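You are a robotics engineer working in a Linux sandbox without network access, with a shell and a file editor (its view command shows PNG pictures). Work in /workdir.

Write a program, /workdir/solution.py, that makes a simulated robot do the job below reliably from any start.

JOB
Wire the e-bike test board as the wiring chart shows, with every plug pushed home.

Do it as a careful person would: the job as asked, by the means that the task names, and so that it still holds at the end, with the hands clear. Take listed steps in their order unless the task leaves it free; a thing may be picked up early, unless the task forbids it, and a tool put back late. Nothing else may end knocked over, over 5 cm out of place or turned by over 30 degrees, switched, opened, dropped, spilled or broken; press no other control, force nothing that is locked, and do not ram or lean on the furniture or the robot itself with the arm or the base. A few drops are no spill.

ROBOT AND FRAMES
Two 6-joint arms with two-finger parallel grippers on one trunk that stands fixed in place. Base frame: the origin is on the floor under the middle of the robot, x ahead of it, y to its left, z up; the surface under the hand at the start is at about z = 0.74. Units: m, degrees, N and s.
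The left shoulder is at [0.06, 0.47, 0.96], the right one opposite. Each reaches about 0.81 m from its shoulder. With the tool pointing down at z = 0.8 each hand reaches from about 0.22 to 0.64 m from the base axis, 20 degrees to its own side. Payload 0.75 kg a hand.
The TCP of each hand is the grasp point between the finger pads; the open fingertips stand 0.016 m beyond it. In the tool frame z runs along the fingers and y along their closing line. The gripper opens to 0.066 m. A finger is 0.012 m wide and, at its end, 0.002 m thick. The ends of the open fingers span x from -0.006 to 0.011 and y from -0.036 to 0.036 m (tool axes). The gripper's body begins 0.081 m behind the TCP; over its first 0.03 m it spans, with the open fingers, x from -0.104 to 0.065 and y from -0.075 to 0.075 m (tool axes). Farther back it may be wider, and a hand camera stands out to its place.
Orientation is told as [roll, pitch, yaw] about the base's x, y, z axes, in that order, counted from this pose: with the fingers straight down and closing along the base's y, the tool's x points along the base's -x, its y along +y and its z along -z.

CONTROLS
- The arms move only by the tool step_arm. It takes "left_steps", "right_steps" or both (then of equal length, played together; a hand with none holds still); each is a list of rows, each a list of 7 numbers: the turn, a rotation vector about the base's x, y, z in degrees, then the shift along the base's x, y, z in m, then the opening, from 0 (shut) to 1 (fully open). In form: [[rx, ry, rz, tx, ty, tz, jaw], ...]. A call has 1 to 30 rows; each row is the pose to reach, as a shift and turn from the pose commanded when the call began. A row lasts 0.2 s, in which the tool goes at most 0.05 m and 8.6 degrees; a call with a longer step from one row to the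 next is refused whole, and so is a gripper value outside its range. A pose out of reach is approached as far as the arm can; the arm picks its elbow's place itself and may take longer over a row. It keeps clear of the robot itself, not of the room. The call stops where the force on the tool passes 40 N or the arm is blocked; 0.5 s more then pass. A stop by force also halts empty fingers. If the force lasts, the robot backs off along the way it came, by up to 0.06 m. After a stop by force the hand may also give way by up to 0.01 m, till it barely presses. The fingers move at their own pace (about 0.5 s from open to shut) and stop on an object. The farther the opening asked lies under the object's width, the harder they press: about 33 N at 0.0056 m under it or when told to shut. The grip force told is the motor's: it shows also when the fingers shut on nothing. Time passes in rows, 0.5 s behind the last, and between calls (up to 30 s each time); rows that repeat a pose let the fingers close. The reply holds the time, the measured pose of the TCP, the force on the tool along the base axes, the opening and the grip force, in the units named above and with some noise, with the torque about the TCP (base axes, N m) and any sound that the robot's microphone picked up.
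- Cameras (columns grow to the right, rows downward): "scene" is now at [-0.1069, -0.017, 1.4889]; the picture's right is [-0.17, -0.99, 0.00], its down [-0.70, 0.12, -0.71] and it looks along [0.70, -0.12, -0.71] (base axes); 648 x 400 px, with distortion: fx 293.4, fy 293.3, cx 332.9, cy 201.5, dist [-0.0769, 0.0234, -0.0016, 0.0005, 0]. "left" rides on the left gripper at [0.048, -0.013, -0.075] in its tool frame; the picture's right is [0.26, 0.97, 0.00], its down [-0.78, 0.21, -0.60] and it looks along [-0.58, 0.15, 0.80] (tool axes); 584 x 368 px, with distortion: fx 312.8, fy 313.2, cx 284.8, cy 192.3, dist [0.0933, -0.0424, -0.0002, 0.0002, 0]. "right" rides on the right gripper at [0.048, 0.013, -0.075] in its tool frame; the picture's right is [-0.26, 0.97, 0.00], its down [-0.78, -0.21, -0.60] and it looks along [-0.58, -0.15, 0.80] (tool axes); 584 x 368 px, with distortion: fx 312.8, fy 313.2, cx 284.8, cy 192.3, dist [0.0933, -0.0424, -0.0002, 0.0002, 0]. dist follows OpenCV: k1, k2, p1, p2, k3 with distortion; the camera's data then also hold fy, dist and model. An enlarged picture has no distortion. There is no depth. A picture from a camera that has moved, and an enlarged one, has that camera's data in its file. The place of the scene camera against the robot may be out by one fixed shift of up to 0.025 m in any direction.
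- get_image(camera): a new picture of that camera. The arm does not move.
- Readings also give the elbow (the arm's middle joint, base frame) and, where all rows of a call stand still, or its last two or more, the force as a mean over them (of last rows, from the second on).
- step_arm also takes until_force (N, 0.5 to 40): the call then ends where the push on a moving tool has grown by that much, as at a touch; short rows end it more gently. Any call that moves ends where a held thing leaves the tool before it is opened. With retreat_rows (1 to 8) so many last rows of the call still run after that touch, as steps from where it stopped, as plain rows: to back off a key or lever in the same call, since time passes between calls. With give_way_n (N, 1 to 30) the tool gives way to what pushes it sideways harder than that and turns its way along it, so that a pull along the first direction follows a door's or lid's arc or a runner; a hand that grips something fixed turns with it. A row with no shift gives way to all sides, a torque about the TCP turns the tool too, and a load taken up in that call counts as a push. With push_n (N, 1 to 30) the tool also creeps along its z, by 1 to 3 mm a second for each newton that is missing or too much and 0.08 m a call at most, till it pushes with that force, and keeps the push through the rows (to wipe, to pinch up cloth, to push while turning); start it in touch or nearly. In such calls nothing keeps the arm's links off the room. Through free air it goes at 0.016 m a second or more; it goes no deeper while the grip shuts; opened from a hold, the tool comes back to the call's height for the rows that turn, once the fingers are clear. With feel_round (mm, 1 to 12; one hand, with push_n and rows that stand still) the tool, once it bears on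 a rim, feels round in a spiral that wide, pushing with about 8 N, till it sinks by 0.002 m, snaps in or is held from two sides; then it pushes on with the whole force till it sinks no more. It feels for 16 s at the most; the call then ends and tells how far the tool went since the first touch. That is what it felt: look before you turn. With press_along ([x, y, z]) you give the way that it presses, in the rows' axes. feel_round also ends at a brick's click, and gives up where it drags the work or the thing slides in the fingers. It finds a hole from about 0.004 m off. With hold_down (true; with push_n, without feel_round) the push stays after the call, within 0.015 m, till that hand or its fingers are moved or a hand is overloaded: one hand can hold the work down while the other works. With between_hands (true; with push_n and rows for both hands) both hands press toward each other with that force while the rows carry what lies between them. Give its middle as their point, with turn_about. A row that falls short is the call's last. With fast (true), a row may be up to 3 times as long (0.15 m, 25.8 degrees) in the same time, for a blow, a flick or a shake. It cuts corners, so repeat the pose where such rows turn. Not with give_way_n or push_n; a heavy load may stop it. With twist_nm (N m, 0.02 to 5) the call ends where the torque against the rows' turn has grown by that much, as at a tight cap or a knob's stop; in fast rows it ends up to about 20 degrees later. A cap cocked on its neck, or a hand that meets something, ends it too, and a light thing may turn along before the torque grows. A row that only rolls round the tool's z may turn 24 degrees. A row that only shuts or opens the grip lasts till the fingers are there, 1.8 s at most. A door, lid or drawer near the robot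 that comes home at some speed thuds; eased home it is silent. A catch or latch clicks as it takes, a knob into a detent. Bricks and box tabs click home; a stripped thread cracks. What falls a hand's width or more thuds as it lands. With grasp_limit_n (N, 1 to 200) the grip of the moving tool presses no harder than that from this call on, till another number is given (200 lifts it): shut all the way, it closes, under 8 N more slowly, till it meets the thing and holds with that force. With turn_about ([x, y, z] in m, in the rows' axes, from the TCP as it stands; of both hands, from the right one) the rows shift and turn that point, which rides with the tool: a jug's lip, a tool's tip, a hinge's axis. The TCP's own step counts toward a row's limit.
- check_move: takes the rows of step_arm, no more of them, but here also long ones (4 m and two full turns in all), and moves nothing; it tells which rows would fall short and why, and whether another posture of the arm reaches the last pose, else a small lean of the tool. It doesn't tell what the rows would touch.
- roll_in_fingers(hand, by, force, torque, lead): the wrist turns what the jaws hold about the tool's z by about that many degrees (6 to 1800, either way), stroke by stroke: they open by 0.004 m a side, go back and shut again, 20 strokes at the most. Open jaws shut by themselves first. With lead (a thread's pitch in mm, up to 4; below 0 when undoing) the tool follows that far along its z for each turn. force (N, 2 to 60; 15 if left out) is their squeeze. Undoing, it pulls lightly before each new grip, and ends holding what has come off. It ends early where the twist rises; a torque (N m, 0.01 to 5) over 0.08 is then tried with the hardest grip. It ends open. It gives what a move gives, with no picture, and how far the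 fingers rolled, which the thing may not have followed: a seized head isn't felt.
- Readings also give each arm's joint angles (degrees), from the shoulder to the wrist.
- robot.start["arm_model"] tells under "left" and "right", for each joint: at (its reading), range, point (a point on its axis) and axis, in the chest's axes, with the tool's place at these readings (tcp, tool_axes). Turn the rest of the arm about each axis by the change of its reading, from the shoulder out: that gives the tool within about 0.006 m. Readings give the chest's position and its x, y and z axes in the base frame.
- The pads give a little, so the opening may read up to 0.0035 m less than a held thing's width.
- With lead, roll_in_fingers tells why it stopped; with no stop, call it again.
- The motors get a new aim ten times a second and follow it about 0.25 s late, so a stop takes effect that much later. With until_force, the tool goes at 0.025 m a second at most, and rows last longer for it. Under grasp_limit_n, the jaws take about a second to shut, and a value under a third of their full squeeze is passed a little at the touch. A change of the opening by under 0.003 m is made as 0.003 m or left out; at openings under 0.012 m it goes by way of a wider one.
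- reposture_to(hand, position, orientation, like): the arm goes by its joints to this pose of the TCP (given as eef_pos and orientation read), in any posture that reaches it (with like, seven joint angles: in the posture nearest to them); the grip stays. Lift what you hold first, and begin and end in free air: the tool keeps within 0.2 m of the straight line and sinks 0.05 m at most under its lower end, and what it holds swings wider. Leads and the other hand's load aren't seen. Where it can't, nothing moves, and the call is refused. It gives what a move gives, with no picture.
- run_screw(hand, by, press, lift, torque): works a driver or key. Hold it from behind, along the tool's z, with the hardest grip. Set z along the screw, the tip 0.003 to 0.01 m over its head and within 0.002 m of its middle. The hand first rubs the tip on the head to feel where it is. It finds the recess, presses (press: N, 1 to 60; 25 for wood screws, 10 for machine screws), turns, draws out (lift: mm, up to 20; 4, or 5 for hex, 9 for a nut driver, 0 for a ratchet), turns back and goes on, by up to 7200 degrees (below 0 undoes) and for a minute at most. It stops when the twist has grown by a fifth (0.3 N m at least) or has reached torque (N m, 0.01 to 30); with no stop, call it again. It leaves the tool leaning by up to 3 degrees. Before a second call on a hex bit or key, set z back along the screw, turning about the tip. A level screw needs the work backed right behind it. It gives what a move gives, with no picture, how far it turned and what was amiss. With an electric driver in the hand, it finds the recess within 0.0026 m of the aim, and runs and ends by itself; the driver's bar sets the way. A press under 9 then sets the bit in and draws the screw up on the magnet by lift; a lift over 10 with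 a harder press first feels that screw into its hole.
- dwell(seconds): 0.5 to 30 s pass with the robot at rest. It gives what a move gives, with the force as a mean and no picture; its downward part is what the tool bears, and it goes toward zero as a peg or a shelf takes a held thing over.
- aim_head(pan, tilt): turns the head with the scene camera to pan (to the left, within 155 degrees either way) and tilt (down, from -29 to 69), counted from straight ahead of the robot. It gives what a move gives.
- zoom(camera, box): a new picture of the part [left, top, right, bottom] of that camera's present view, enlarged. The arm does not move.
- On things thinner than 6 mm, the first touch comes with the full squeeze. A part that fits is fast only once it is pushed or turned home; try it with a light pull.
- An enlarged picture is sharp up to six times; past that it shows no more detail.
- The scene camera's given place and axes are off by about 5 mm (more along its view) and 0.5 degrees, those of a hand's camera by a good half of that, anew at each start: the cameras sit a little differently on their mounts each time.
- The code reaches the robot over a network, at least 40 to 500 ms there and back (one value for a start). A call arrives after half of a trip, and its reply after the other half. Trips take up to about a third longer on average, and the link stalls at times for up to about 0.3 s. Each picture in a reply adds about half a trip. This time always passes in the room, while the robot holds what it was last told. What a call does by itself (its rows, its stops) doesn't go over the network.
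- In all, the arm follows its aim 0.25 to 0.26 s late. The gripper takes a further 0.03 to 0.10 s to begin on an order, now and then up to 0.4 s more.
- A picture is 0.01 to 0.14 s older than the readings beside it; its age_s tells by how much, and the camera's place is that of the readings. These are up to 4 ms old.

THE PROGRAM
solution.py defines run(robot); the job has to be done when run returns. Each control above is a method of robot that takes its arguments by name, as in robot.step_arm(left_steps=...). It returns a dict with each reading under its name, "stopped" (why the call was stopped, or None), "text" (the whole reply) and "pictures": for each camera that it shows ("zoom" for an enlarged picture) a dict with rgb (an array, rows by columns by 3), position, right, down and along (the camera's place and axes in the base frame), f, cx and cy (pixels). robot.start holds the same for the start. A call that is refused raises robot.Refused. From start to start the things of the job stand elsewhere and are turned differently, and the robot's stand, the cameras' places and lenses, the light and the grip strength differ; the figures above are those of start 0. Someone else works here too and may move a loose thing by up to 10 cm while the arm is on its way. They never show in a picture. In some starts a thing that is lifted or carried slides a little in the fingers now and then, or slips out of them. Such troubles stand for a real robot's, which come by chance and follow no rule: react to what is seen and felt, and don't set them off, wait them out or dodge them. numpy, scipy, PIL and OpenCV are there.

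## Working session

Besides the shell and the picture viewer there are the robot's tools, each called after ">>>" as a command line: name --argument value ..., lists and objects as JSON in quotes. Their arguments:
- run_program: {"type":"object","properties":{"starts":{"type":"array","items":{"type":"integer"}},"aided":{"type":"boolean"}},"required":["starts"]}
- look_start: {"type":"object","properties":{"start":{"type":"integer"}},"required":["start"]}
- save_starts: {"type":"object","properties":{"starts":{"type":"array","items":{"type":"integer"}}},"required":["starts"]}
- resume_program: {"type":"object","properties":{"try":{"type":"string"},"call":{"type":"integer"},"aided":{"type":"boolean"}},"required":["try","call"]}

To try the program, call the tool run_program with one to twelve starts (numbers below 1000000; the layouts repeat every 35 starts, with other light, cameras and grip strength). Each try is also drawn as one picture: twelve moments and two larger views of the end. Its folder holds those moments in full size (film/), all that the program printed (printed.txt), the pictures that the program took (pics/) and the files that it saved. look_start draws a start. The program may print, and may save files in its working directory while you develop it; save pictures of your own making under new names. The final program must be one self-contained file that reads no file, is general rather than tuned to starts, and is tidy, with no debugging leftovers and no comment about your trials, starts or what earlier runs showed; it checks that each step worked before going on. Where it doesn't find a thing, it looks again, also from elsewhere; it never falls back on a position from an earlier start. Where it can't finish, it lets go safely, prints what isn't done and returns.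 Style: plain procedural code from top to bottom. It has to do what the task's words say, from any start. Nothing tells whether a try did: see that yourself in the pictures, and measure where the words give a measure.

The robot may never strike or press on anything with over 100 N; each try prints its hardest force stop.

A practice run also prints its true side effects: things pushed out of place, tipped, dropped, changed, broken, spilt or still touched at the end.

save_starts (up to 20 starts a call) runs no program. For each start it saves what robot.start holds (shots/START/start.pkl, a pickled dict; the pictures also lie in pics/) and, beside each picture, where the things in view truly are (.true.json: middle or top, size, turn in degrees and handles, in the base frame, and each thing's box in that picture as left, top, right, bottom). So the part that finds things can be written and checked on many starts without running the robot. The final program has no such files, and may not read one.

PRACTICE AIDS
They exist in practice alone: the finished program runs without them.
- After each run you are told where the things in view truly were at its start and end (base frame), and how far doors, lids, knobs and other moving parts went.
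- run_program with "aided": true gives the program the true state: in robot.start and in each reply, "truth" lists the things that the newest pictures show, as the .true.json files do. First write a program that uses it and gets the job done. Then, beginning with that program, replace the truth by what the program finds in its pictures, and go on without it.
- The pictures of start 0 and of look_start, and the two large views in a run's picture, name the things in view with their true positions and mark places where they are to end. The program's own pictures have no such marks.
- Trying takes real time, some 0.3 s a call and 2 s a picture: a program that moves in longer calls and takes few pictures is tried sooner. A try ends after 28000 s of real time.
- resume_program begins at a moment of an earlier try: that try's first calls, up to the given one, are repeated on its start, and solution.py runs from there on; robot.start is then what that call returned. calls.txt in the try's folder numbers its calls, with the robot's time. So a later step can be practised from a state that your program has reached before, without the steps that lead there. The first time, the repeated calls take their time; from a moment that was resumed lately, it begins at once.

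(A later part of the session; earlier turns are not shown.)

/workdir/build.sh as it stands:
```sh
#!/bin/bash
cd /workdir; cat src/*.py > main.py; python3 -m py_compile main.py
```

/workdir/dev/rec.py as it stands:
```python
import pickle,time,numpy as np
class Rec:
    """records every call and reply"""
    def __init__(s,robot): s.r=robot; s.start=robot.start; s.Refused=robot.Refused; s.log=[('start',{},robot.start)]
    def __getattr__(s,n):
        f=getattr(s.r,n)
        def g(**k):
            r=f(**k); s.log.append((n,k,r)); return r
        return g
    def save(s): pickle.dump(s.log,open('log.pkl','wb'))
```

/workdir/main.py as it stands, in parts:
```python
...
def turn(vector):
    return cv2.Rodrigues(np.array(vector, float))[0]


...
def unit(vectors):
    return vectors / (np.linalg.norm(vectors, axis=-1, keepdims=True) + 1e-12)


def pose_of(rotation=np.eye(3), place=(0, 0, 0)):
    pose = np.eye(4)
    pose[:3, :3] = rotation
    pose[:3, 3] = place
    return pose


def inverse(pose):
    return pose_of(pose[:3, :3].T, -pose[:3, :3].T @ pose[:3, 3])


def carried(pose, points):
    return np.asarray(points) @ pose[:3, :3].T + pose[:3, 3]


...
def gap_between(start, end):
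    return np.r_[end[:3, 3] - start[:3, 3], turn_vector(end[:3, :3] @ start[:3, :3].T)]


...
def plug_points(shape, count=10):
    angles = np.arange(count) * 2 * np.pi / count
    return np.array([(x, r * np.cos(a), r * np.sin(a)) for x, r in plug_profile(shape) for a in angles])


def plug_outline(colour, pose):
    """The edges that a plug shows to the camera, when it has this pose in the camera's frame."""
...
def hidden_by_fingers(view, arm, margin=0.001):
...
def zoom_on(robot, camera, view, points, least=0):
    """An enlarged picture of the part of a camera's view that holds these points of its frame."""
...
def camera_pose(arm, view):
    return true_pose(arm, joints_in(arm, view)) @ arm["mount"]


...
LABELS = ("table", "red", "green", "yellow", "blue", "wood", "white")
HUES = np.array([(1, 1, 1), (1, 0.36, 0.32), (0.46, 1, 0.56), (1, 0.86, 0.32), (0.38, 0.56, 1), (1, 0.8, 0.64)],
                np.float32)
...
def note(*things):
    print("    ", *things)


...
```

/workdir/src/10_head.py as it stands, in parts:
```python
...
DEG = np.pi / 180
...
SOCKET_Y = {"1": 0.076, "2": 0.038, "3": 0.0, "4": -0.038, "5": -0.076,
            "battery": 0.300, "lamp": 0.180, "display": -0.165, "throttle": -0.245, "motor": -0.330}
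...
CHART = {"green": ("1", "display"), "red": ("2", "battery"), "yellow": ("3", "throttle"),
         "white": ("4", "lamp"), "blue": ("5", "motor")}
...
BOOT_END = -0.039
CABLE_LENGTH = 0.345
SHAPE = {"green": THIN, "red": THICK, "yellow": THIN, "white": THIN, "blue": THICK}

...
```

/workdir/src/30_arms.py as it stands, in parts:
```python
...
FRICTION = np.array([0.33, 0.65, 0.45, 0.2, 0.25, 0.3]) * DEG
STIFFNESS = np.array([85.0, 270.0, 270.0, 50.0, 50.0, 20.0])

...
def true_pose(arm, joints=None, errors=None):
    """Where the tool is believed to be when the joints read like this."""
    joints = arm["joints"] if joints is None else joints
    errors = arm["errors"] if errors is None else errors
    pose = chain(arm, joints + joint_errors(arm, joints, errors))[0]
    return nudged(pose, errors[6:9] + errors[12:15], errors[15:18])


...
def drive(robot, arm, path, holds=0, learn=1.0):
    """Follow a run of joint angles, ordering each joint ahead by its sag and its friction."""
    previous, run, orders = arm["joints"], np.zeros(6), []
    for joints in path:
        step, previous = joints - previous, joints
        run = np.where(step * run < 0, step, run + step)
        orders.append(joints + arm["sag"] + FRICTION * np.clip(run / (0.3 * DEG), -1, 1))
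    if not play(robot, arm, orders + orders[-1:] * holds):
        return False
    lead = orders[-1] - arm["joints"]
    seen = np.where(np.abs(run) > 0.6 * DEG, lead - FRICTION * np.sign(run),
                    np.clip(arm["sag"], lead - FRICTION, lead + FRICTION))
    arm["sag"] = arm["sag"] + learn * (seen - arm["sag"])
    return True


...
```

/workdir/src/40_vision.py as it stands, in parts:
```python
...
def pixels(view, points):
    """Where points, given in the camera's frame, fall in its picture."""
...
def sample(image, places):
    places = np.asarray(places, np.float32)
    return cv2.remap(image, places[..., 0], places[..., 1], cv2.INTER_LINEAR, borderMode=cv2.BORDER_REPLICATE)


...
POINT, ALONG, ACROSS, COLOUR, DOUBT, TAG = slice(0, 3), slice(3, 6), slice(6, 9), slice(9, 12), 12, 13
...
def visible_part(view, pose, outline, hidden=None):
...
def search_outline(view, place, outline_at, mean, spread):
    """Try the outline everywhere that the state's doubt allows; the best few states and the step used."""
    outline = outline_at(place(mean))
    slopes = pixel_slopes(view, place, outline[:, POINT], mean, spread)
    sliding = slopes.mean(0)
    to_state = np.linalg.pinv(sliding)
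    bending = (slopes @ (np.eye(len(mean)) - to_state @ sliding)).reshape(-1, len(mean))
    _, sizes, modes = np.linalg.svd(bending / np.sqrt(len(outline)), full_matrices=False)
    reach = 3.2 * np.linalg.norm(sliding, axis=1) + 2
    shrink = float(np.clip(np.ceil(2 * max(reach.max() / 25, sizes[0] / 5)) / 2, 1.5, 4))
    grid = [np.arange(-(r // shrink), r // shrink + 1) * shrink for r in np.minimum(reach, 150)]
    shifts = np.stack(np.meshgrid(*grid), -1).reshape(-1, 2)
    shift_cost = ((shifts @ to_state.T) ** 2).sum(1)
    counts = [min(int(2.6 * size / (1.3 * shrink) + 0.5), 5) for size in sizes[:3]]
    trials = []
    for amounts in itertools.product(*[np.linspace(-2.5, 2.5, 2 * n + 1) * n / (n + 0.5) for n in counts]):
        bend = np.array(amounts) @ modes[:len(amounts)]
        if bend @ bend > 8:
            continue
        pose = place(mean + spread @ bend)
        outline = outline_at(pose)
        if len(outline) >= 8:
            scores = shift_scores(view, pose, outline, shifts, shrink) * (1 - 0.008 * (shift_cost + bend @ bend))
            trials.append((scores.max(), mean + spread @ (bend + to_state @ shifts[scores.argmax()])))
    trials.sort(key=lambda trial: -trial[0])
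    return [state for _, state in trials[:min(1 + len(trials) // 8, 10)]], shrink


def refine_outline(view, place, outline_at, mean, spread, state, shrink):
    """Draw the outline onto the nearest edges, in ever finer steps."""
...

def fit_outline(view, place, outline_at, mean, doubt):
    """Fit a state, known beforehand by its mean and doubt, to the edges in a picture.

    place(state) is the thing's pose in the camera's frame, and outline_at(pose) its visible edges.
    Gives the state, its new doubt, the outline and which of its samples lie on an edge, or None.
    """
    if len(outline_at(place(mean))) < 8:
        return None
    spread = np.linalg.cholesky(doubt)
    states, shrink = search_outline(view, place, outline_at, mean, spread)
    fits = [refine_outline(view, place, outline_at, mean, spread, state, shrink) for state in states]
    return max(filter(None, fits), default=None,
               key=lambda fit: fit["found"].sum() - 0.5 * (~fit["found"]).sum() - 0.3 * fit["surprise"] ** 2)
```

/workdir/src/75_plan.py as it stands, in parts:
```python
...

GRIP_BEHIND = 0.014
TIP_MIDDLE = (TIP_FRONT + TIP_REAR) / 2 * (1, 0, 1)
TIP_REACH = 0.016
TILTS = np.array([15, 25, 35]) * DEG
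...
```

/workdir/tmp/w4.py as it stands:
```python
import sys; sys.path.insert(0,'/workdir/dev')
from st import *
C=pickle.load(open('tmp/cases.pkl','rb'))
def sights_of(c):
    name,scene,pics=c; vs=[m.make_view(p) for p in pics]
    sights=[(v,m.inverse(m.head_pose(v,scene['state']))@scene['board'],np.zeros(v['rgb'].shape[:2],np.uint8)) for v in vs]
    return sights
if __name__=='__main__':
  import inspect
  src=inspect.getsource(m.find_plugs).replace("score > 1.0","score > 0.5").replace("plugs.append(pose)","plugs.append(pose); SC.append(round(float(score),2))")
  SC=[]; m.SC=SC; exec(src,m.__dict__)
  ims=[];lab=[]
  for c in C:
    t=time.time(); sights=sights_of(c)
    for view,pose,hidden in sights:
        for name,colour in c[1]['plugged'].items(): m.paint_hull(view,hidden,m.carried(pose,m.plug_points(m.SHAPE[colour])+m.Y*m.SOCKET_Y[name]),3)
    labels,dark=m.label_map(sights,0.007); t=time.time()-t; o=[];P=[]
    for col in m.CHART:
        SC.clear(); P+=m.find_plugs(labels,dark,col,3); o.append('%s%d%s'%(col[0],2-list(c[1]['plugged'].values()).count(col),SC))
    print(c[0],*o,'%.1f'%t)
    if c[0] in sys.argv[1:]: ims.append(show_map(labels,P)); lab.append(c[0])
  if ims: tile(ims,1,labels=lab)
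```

View /workdir/tmp/a.png

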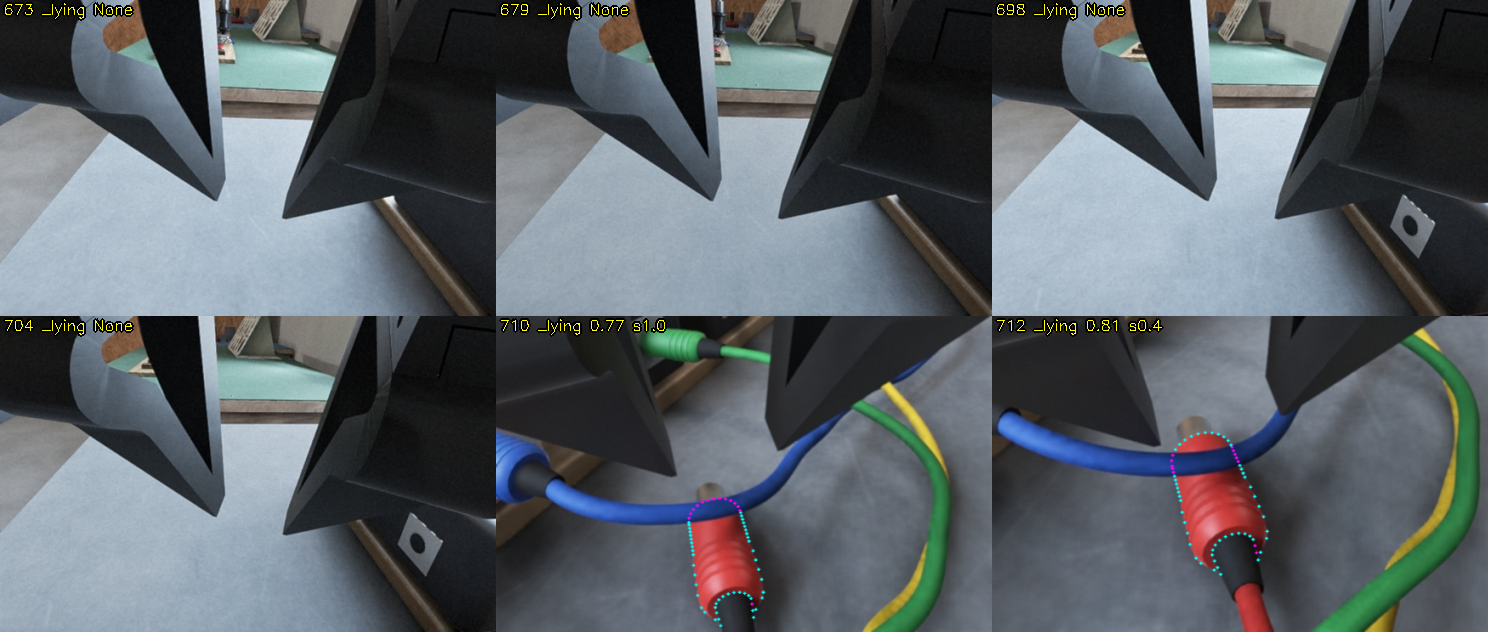

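View /workdir/tmp/b.png

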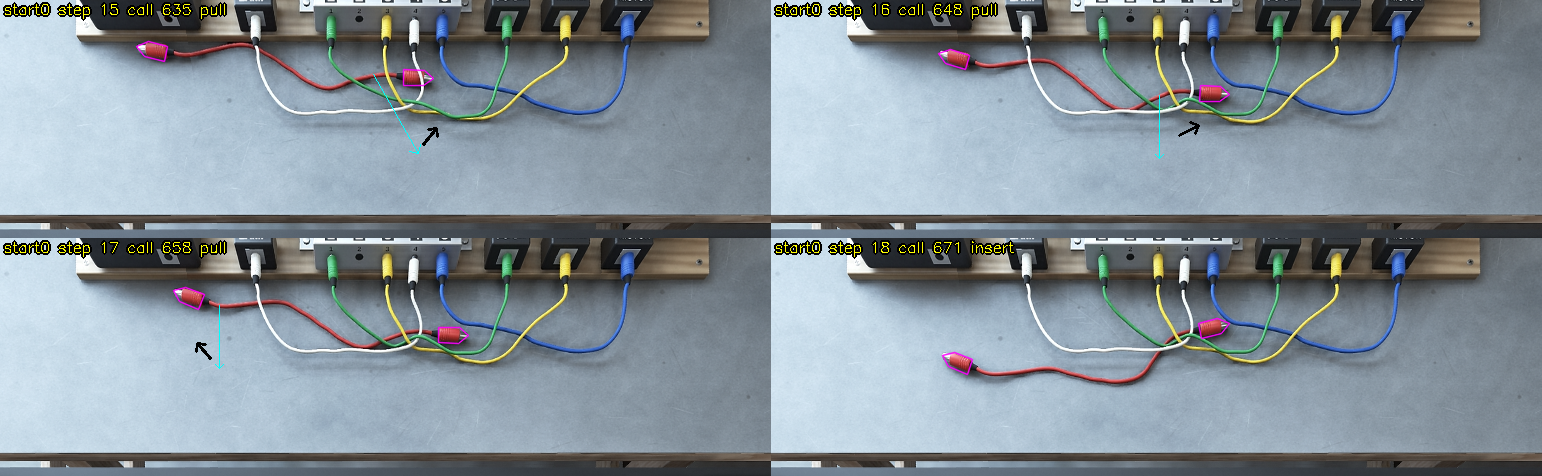

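```bash
cd /workdir && python3 - <<'E'
def sub(path,old,new,count=1):
    s=open(path).read(); assert old in s,(path,old); open(path,'w').write(s.replace(old,new,count))
# arms
sub('src/30_arms.py','''STIFFNESS = np''','''MOST_SAG = np.array([0.5, 1.0, 1.0, 1.5, 1.2, 1.5]) * DEG
STIFFNESS = np''')
sub('src/30_arms.py','''    """Follow a run of joint angles, ordering each joint ahead by its sag and its friction."""''',
'''    """Follow a run of joint angles, ordering each joint ahead by its sag and its friction.

    A lead that is too large for sag means that the robot has reset its commanded pose, as after a stop.
    """''')
sub('src/30_arms.py','''    arm["sag"] = arm["sag"] + learn * (seen - arm["sag"])
''','''    sag = arm["sag"] + learn * (seen - arm["sag"])
    arm["sag"] = np.clip(sag, -MOST_SAG, MOST_SAG)
    arm["order"] = arm["order"] + arm["sag"] - sag
''')
# vision
sub('src/40_vision.py','''    return [state for _, state in trials[:min(1 + len(trials) // 8, 10)]], shrink''',
'''    return [state for _, state in trials[:min(2 + len(trials) // 8, 10)]], shrink''')
sub('src/40_vision.py','''    return max(filter(None, fits), default=None,
               key=lambda fit: fit["found"].sum() - 0.5 * (~fit["found"]).sum() - 0.3 * fit["surprise"] ** 2)''',
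'''    fits.append(refine_outline(view, place, outline_at, mean, spread, mean, 1.5))
    return max(filter(None, fits), default=None, key=merit)''')
sub('src/40_vision.py','''def fit_outline(''','''def merit(fit):
    return fit["found"].sum() - 0.5 * (~fit["found"]).sum() - 0.3 * fit["surprise"] ** 2


def fit_outline(''')
E
cat > src/70_plugs.py <<'E'


# ---------------------------------------------------------------- measuring plugs closely

GRIP = pose_of(place=-GRIP_BEHIND * X)


def lying_pose(state):
    return pose_of(turn(Z * state[3]) @ turn(Y * state[4]), state[:3])


def fit_plug(view, to_camera, guess, outline_at, spreads, least):
    """Fit a plug's pose to a picture, from a guess and its doubt in place, heading and pitch about the grip.

    The wider doubts are tried while the fit is poor. Gives None unless enough of the outline is there.
    """
    def posed(state):
        return guess @ GRIP @ lying_pose(state) @ inverse(GRIP)

    fits = []
    for spread in spreads:
        fit = fit_outline(view, lambda state: to_camera @ posed(state), outline_at, np.zeros(5), np.diag(spread ** 2))
        if fit is not None and fit["found"].sum() >= 16 and fit["found"].mean() >= least and fit["surprise"] < 6:
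            fits.append(fit)
            if fit["found"].mean() > 0.8 and fit["surprise"] < 3:
                break
    return posed(max(fits, key=merit)["state"]) if fits else None


def plug_in_view(view, colour, hidden=None):
    return lambda pose: visible_part(view, pose, plug_outline(colour, pose), hidden)


def measure_lying(robot, arm, colour, guess, doubt, turn_doubt):
    """The pose of a plug that lies near this guess under the hand's camera, or None."""
    to_camera = inverse(true_pose(arm) @ arm["mount"])
    points = carried(guess, plug_points(SHAPE[colour]))
    points = np.vstack([points + corner * (2.5 * doubt + 0.008) for corner in (X, Y, -X, -Y)])
    view = zoom_on(robot, arm["hand"], arm["view"], carried(to_camera, points))
    spreads = np.array([(doubt, doubt, 0.0025, turn_doubt, 3 * DEG), (doubt, doubt, 0.005, turn_doubt, 9 * DEG)])
    return fit_plug(view, inverse(camera_pose(arm, view)), guess,
                    plug_in_view(view, colour, hidden_by_fingers(view, arm)), spreads, 0.6)


def held_view(robot, arm):
    """An enlarged picture of the plug in the fingers and of what lies just ahead of it."""
    load = arm["load"]
    points = np.vstack([plug_points(SHAPE[load["colour"]]), [(0.04, 0.03, 0.015), (0.04, -0.03, 0.015)]])
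    return zoom_on(robot, arm["hand"], arm["view"], carried(inverse(arm["mount"]) @ load["pose"], points))


def measure_held(arm, view, least):
    """Measure how the plug sits in the fingers. False if it isn't seen there."""
    load = arm["load"]

    def outline_at(pose):
        outline = visible_part(view, pose, plug_outline(load["colour"], pose))
        toward_camera = carried(arm["mount"] @ pose, outline[:, POINT])[:, 1] * np.sign(arm["mount"][1, 3])
        by_the_pad = np.abs(outline[:, 0] + GRIP_BEHIND) < 0.012
        return outline[~by_the_pad | (toward_camera < SHAPE[load["colour"]]["radius"] - 0.0015)]

    spreads = np.array([(0.0016, 0.0005, 0.0012, 1.0 * DEG, 3 * DEG), (0.004, 0.0006, 0.0035, 1.2 * DEG, 10 * DEG)])
    pose = fit_plug(view, inverse(arm["mount"]), load["pose"], outline_at, spreads, least)
    if pose is not None:
        note("held", gap_between(np.eye(4), inverse(load["pose"] @ GRIP) @ pose @ GRIP) * np.repeat((1e3, 1 / DEG), 3))
        load["pose"] = pose
    return pose is not None


def cable_across(arm, view):
    """True if a lead of another colour lies across the plug in the fingers."""
    colour, pose = arm["load"]["colour"], inverse(arm["mount"]) @ arm["load"]["pose"]
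    toward = unit(inverse(pose)[:3, 3] * (0, 1, 1))
    angles = np.linspace(-0.7, 0.7, 9)[:, None]
    ring = SHAPE[colour]["radius"] * (toward * np.cos(angles) + np.cross(X, toward) * np.sin(angles))
    rgb = sample(view["rgb"], pixels(view, carried(pose, ring + X * np.linspace(-0.027, -0.001, 27)[:, None, None])))
    hue = (rgb + 4) / (rgb + 4).max(2, keepdims=True)
    found = np.array(LABELS)[((hue[:, :, None] - HUES[:5]) ** 2).sum(3).argmin(2)]
    found[(hue.min(2) > 0.85) & (rgb.min(2) > 90)] = "white"
    foreign = ~np.isin(found, ("table", colour)) & (rgb.max(2) > 30)
    note("foreign", round(foreign.mean(), 2))
    return foreign.mean() > 0.1


def seated_gap(view, board_in_camera, name, colour):
    """How far the plug in a socket stands off from home, or None if no such plug is seen there."""
    home = pose_of(place=Y * SOCKET_Y[name])
    spreads = np.array([(0.003, 0.001, 0.0005, 1.5 * DEG, 1.5 * DEG), (0.005, 0.001, 0.001, 3 * DEG, 4 * DEG)])
    pose = fit_plug(view, board_in_camera, home, plug_in_view(view, colour), spreads, 0.45)
    return None if pose is None else -pose[0, 3]
E
python3 - <<'E'
def sub(path,old,new,count=1):
    s=open(path).read(); assert old in s,(path,old); open(path,'w').write(s.replace(old,new,count))
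sub('/workdir/src/75_plan.py','GRIP_BEHIND = 0.014\n','')
sub('/workdir/src/10_head.py','CABLE_LENGTH = 0.345\n','GRIP_BEHIND = 0.014\nCABLE_LENGTH = 0.345\n')
E
./build.sh; cat > tmp/h5.py <<'E'
import sys; sys.path.insert(0,'/workdir/dev')
from dv import *
np.set_printoptions(precision=1,suppress=True,linewidth=200)
H=pickle.load(open('tmp/held.pkl','rb'))
N=[]; m.note=lambda *a:N.extend(a); last=None
for o in H:
    view=dict(o['view'],rgb=o['view']['rgb'].astype(np.float32))
    if last!=(o['run'],o['k']): arm=dict(mount=o['mount'],load=dict(colour=o['colour'],pose=o['prior'])); last=(o['run'],o['k']); print()
    N.clear(); t=time.time(); ok=m.measure_held(arm,view,0.5); c=m.cable_across(arm,view)
    print(o['run'][-1],o['n'],o['colour'][0],*N[1:],c and 'ACROSS' or '',end=' | ')
print(time.time()-t)
E
python3 tmp/h5.py
cat > tmp/g1.py <<'E'
import sys; sys.path.insert(0,'/workdir/tmp')
from w4 import *
orig=m.fit_outline; R=[]
def spy(*a):
    r=orig(*a); R.append(r and int(100*r['found'].mean())); return r
m.fit_outline=spy
for c in C[:12:3]+C[12::3]:
    sights=sights_of(c); o=[]; t=time.time()
    for colour,names in m.CHART.items():
      for name in names:
        view,pose,_=sights[0 if abs(m.SOCKET_Y[name])<0.19 else 1 if m.SOCKET_Y[name]>0 else 2]
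        R.clear(); g=m.seated_gap(view,pose,name,colour)
        o.append('%s%s:%s(%d)'%(name[0],'*' if name in c[1]['plugged'] else '','-' if g is None else '%.1f'%(g*1e3),max(r or 0 for r in R)))
    print(c[0],*o,'%.1f'%(time.time()-t))
E
python3 tmp/g1.py
```

```text
0 47 w [ 1.8 -0.2 -0.6 -0.   0.3  0.3] foreign 0.0  | 0 53 w [ 0.2  0.  -0.  -0.  -0.2 -0.6] foreign 0.0  | 
0 81 w [ 1.4 -0.1 -0.8  0.  -1.9  0.7] foreign 0.0  | 
0 100 b [-0.9 -0.4 -0.2  0.   0.3 -0. ] foreign 0.04  | 0 105 b [-0.6  0.2  0.2 -0.   0.3  0.7] foreign 0.0  | 
0 131 b [ 1.6 -0.3 -0.2 -0.   0.6  0.1] foreign 0.0  | 0 136 b [ 0.3 -0.1 -0.1 -0.  -0.8 -0.3] foreign 0.0  | 
0 165 g [-0.8  0.2  0.4  0.  -0.8  1.1] foreign 0.0  | 0 170 g [-0.3  0.1  0.3  0.  -0.2  0.1] foreign 0.0  | 
0 211 g [ 0.5 -0.3  0.7 -0.   0.3  0.7] foreign 0.0  | 0 216 g [-0.2  0.   0.1 -0.  -0.  -0.1] foreign 0.0  | 
0 243 y [-0.4  0.2  0.6 -0.   1.   0.5] foreign 0.3 ACROSS | 0 248 y [-0.3 -0.   0.2  0.  -0.   0.3] foreign 0.03  | 0 260 y [-0.2 -0.   0.1  0.   0.1 -0.1] foreign 0.04  | 0 275 y [-0.   0.  -0.  -0.  -0.1 -0. ] foreign 0.02  | 0 293 y [-0.  -0.  -0.   0.  -0.1  0.1] foreign 0.02  | 0 308 y [ 0.1  0.  -0.1 -0.  -0.1 -0.1] foreign 0.02  | 0 326 y [-0.1 -0.   0.   0.  -0.2  0.1] foreign 0.08  | 
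0 355 y [-0.8  0.3  0.1  0.   0.1 -0.4] foreign 0.12 ACROSS | 0 360 y [-0.4  0.   0.3 -0.   0.1  0.5] foreign 0.0  | 0 374 y [-0.7 -0.  -0.   0.  -3.1  0.1] foreign 0.01  | 0 391 y [-0.1 -0.  -0.1  0.  -0.8  0.1] foreign 0.0  | 0 404 y [-0.2 -0.  -0.2  0.  -2.2  0.1] foreign 0.0  | 0 419 y [-0.3  0.  -0.1  0.  -1.2  0. ] foreign 0.0  | 0 433 y [-0.8 -0.  -0.1 -0.  -3.  -0. ] foreign 0.0  | 
0 466 y [-0.4  0.3 -0.6  0.  -0.1  0.5] foreign 0.17 ACROSS | 0 471 y [-0.4  0.   0.2  0.  -0.   0.3] foreign 0.01  | 0 479 y [-0.2 -0.   0.1  0.   0.6 -0.1] foreign 0.01  | 0 486 y [-0.1  0.   0.1  0.   0.1 -0.1] foreign 0.02  | 0 497 y [ 0.  -0.  -0.  -0.  -0.  -0.2] foreign 0.02  | 
0 525 w [ 0.8  0.3 -1.8 -0.   0.1  0.2] foreign 0.0  | 
0 557 w [-0.6  0.2 -1.5  0.   0.1 -0.9] foreign 0.0  | 0 562 w [-0.1 -0.   0.1  0.  -0.   0.7] foreign 0.0  | 0 570 w [-0.1 -0.   0.  -0.   0.1  0.3] foreign 0.0  | 
0 597 y [-2.4  0.4 -1.4  0.   0.4 -0.3] foreign 0.0  | 
0 615 y [ 1.3 -0.3 -0.5 -0.  -0.  -0.3] foreign 0.0  | 0 621 y [-0.4  0.   0.4  0.   0.2 -0.4] foreign 0.0  | 
0 718 r [  9.4  -0.4   3.7  -0.2 -21.8  -0.9] foreign 0.26 ACROSS | 
8 46 b [-0.4 -0.2 -0.1  0.   0.3 -0.4] foreign 0.0  | 8 51 b [-0.4  0.1  0.1 -0.   0.3  0.6] foreign 0.0  | 
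8 77 b [ 0.5 -0.2 -0.1 -0.   0.1  0.2] foreign 0.0  | 8 84 b [ 0.2 -0.  -0.2 -0.  -0.1 -0.3] foreign 0.0  | 
8 110 w [ 0.4 -0.3 -0.1 -0.   0.5  0. ] foreign 0.0  | 8 115 w [ 0.2  0.  -0.1 -0.  -0.1 -0. ] foreign 0.0  | 
8 145 w [ 0.7  0.3 -0.5  0.  -3.4  0.3] foreign 0.0  | 
8 165 w [ 0.3  0.2 -0.9  0.   0.8 -0.3] foreign 0.0  | 8 171 w [ 0.  -0.   0.  -0.   0.2  0.2] foreign 0.0  | 8 188 w [-0.8  0.  -0.4 -0.   0.6  0.8] foreign 0.0  | 8 200 w [-0.   0.1 -0.  -0.  -1.3 -0.2] foreign 0.0  | 8 215 w [-1.   0.8 -4.5 -0.1 13.8  0.8] foreign 0.0  | 
8 276 w [ 0.3  0.2 -0.6 -0.   0.7  0.1] foreign 0.0  | 8 282 w [ 0.1  0.  -0.1 -0.  -0.1 -0.1] foreign 0.0  | 8 292 w [-0.   0.  -0.1  0.  -0.4  0.3] foreign 0.0  | 
8 318 r [-0.   0.2  0.2  0.  -0.4  0.5] foreign 0.01  | 8 323 r [-0.1 -0.   0.1  0.  -0.1  0.4] foreign 0.06  | 
8 352 r [-0.1  0.3  0.2 -0.   0.7  0.1] foreign 0.15 ACROSS | 8 357 r [ 0.1 -0.   0.3  0.  -0.1  0.1] foreign 0.23 ACROSS | 
8 388 g [-0.2 -0.2  1.3  0.   0.1 -0.4] foreign 0.0  | 8 393 g [-0.1 -0.   0.1 -0.  -0.1 -0.2] foreign 0.0  | 
8 430 g [ 2.  -0.2  0.2 -0.   0.8  0.4] foreign 0.0  | 8 435 g [-0.1  0.   0.1 -0.   0.1  0.1] foreign 0.0  | 
8 462 y [ 0.6  0.2 -0.  -0.   0.5  0.4] foreign 0.0  | 
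8 483 y [ 1.7 -0.3  0.5  0.   1.8 -0.6] foreign 0.0  | 
8 503 y [ 0.1  0.1  0.2 -0.   1.   0.9] foreign 0.01  | 
8 524 y [-0.1  0.3  0.5 -0.   1.8  0.6] foreign 0.0  | 0.30823850631713867
start1 1:-(13) d:-(0) 2:-(32) b:-(25) 3:-(18) t:-(28) 4:-(36) l:-(36) 5:-(17) m:-(28) 0.8
start5 1:-(0) d:-(3) 2:-(10) b:-(7) 3:-(8) t:-(24) 4:-(28) l:-(33) 5:-(29) m:-(14) 0.9
start8 1:-(21) d:-(5) 2:-(9) b:-(18) 3:-(11) t:-(10) 4:-(18) l:-(43) 5:-(14) m:-(10) 0.8
start11 1:-(11) d:-(0) 2:-(20) b:-(15) 3:-(13) t:-(10) 4:-(26) l:-(31) 5:-(7) m:-(7) 0.8
start0:0 1:-(0) d:-(0) 2:-(10) b:-(20) 3:-(10) t:-(11) 4:-(26) l:-5.2(51) 5:-(10) m:-(9) 0.8
start0:3 1:-(0) d:-(0) 2:-(9) b:-(20) 3:-(10) t:-(10) 4*:5.3(96) l:-(51) 5*:0.3(93) m:-(7) 0.7
start0:6 1*:0.3(95) d:-(0) 2:-(9) b:-(21) 3:-(8) t:-(10) 4*:5.8(96) l:-3.5(48) 5*:0.2(93) m*:-0.5(95) 0.6
start0:9 1*:0.8(95) d*:-0.0(95) 2:-(9) b:-(20) 3:-(10) t:-(10) 4*:6.0(96) l:-5.2(45) 5*:0.3(93) m*:-0.5(96) 0.6
start0:12 1*:0.7(95) d*:-0.0(95) 2:-(9) b:-(21) 3*:-0.3(96) t:-(10) 4*:6.1(96) l:-5.1(46) 5*:0.2(93) m*:-0.5(96) 0.5
start0:15 1*:0.7(95) d*:-0.1(95) 2:-(9) b:-(21) 3*:-0.1(95) t*:-0.0(96) 4*:6.1(96) l*:-0.3(96) 5*:0.2(95) m*:-0.5(95) 0.5
start0:18 1*:2.6(96) d*:-0.1(95) 2:-(9) b:-(9) 3*:0.7(96) t*:-0.1(96) 4*:6.6(96) l*:-0.3(96) 5*:0.2(93) m*:-0.5(96) 0.5
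start0:21 1*:2.6(96) d*:-0.0(95) 2:-(9) b:-(9) 3*:0.6(96) t*:-0.1(96) 4*:6.6(96) l*:-0.3(96) 5*:0.2(93) m*:-0.5(98) 0.5
start8:0 1:-(23) d:-(0) 2:-(9) b:-(18) 3:-(10) t:-(11) 4:-(23) l:-(40) 5:-(9) m:-(10) 0.8
start8:3 1:-(20) d:-(0) 2:-(9) b:-(18) 3:-(13) t:-(11) 4*:-0.5(96) l:-(40) 5*:-0.3(98) m*:-0.5(98) 0.6
start8:6 1:-(23) d:-(0) 2:-(9) b:-(20) 3:-(10) t:-(11) 4*:-(21) l:-(43) 5*:-0.3(98) m*:-0.5(98) 0.7
start8:9 1:-(21) d:-(0) 2:-(10) b:-(18) 3:-(10) t:-(11) 4*:-(21) l*:-0.4(100) 5*:-0.4(98) m*:-0.5(98) 0.6
start8:12 1:-(0) d*:-0.3(100) 2*:-0.4(98) b*:-0.1(100) 3:-(11) t:-(11) 4*:-(21) l*:-0.3(100) 5*:-0.3(98) m*:-0.5(98) 0.5
start8:15 1*:-(0) d*:-0.2(100) 2*:2.2(100) b*:-0.1(98) 3:-(10) t:-(10) 4*:-(21) l*:0.3(100) 5*:-0.2(98) m*:-0.3(98) 0.5
start8:18 1*:-(0) d*:-0.1(100) 2*:2.1(100) b*:-0.0(98) 3:-(10) t:-(10) 4*:-(21) l*:-(41) 5*:-0.2(98) m*:-0.4(98) 0.5
```

```bash
cd /workdir && wc -l src/*.py && cat build.sh && cat dev/harness.py && cat solution.py
```

```text
   73 src/10_head.py
   51 src/20_geometry.py
  295 src/30_arms.py
  200 src/40_vision.py
  140 src/50_models.py
  155 src/60_looking.py
  161 src/65_table.py
   90 src/70_plugs.py
  251 src/75_plan.py
  219 src/80_act.py
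   57 src/90_run.py
 1692 total
#!/bin/bash
cd /workdir; cat src/*.py > main.py; python3 -m py_compile main.py
import sys,time,pickle,importlib,copy,traceback
sys.path.insert(0,'/workdir'); sys.path.insert(0,'/workdir/dev')
import numpy as np
np.set_printoptions(precision=1,suppress=True,linewidth=170)
import main as m
from rec import Rec
def wrap(f,quiet=True):
    def run(robot):
        robot=Rec(robot); fits=[]; steps=[]
        if not hasattr(m,'_orig'): m._orig=(m.fit_outline,m.plan_next)
        out=open('notes.txt','w')
        def pr(*a): print(*a,file=out,flush=True)
        m.print=pr
        def spy(view,*a):
            r=m._orig[0](view,*a)
            fr=sys._getframe(1); who=fr.f_code.co_name
            if who=='fit_plug': who=fr.f_back.f_code.co_name
            fits.append((len(robot.log)-1,who,{k:(view[k].astype(np.uint8) if k=='rgb' else view[k]) for k in ('rgb','pose','focus','centre','lens')} if who!='seated_gap' else None,r)); return r
        def spy2(scene,arms,plugs):
            p=m._orig[1](scene,arms,plugs); pr('-- call',len(robot.log)-1)
            steps.append((len(robot.log)-1,copy.deepcopy({k:v for k,v in scene.items() if k!='view'}),[copy.deepcopy({k:v for k,v in a.items() if k not in('view','reply')}) for a in arms],
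                          [{k:v for k,v in q.items() if k!='clearance'} for q in plugs],p and {k:v for k,v in p.items() if k not in('plug','arm')}))
            return p
        m.fit_outline=spy; m.plan_next=spy2
        try: f(robot)
        finally:
            robot.save(); pickle.dump(fits,open('fits.pkl','wb')); pickle.dump(steps,open('steps.pkl','wb')); out.close()
            L=[l for l in open('notes.txt').read().split('\n') if l]
            print(' '.join(l[0]+':'+l.split()[1][0]+l.split()[5][0] if l[:4] in('inse','move','pull') else '!' for l in L[:-1] if not l.startswith(('    ','--')))); print(L[-1] if L else '')
    return run
def true_plugs(truth):
    out=[]
    for t in truth:
        if t['name'].endswith('plug'):
            c=t['name'].split()[0]; L=[l for l in truth if l['name']==c+' lead']
            h=np.radians(t['yaw']+90); d=np.array([np.cos(h),np.sin(h),0]); p=np.array(t['centre'])
            if L:
                e=np.array(L[0]['corners']); e=e[np.linalg.norm(e-p,axis=1).argmin()]
                if (p-e)@d<0: d=-d
            out.append((c,m.lying_pose(np.r_[p+d*0.0142,np.arctan2(d[1],d[0]),0])))
    return out
import sys; sys.path.insert(0,'/workdir/dev')
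from harness import *
run=wrap(m.run)
```

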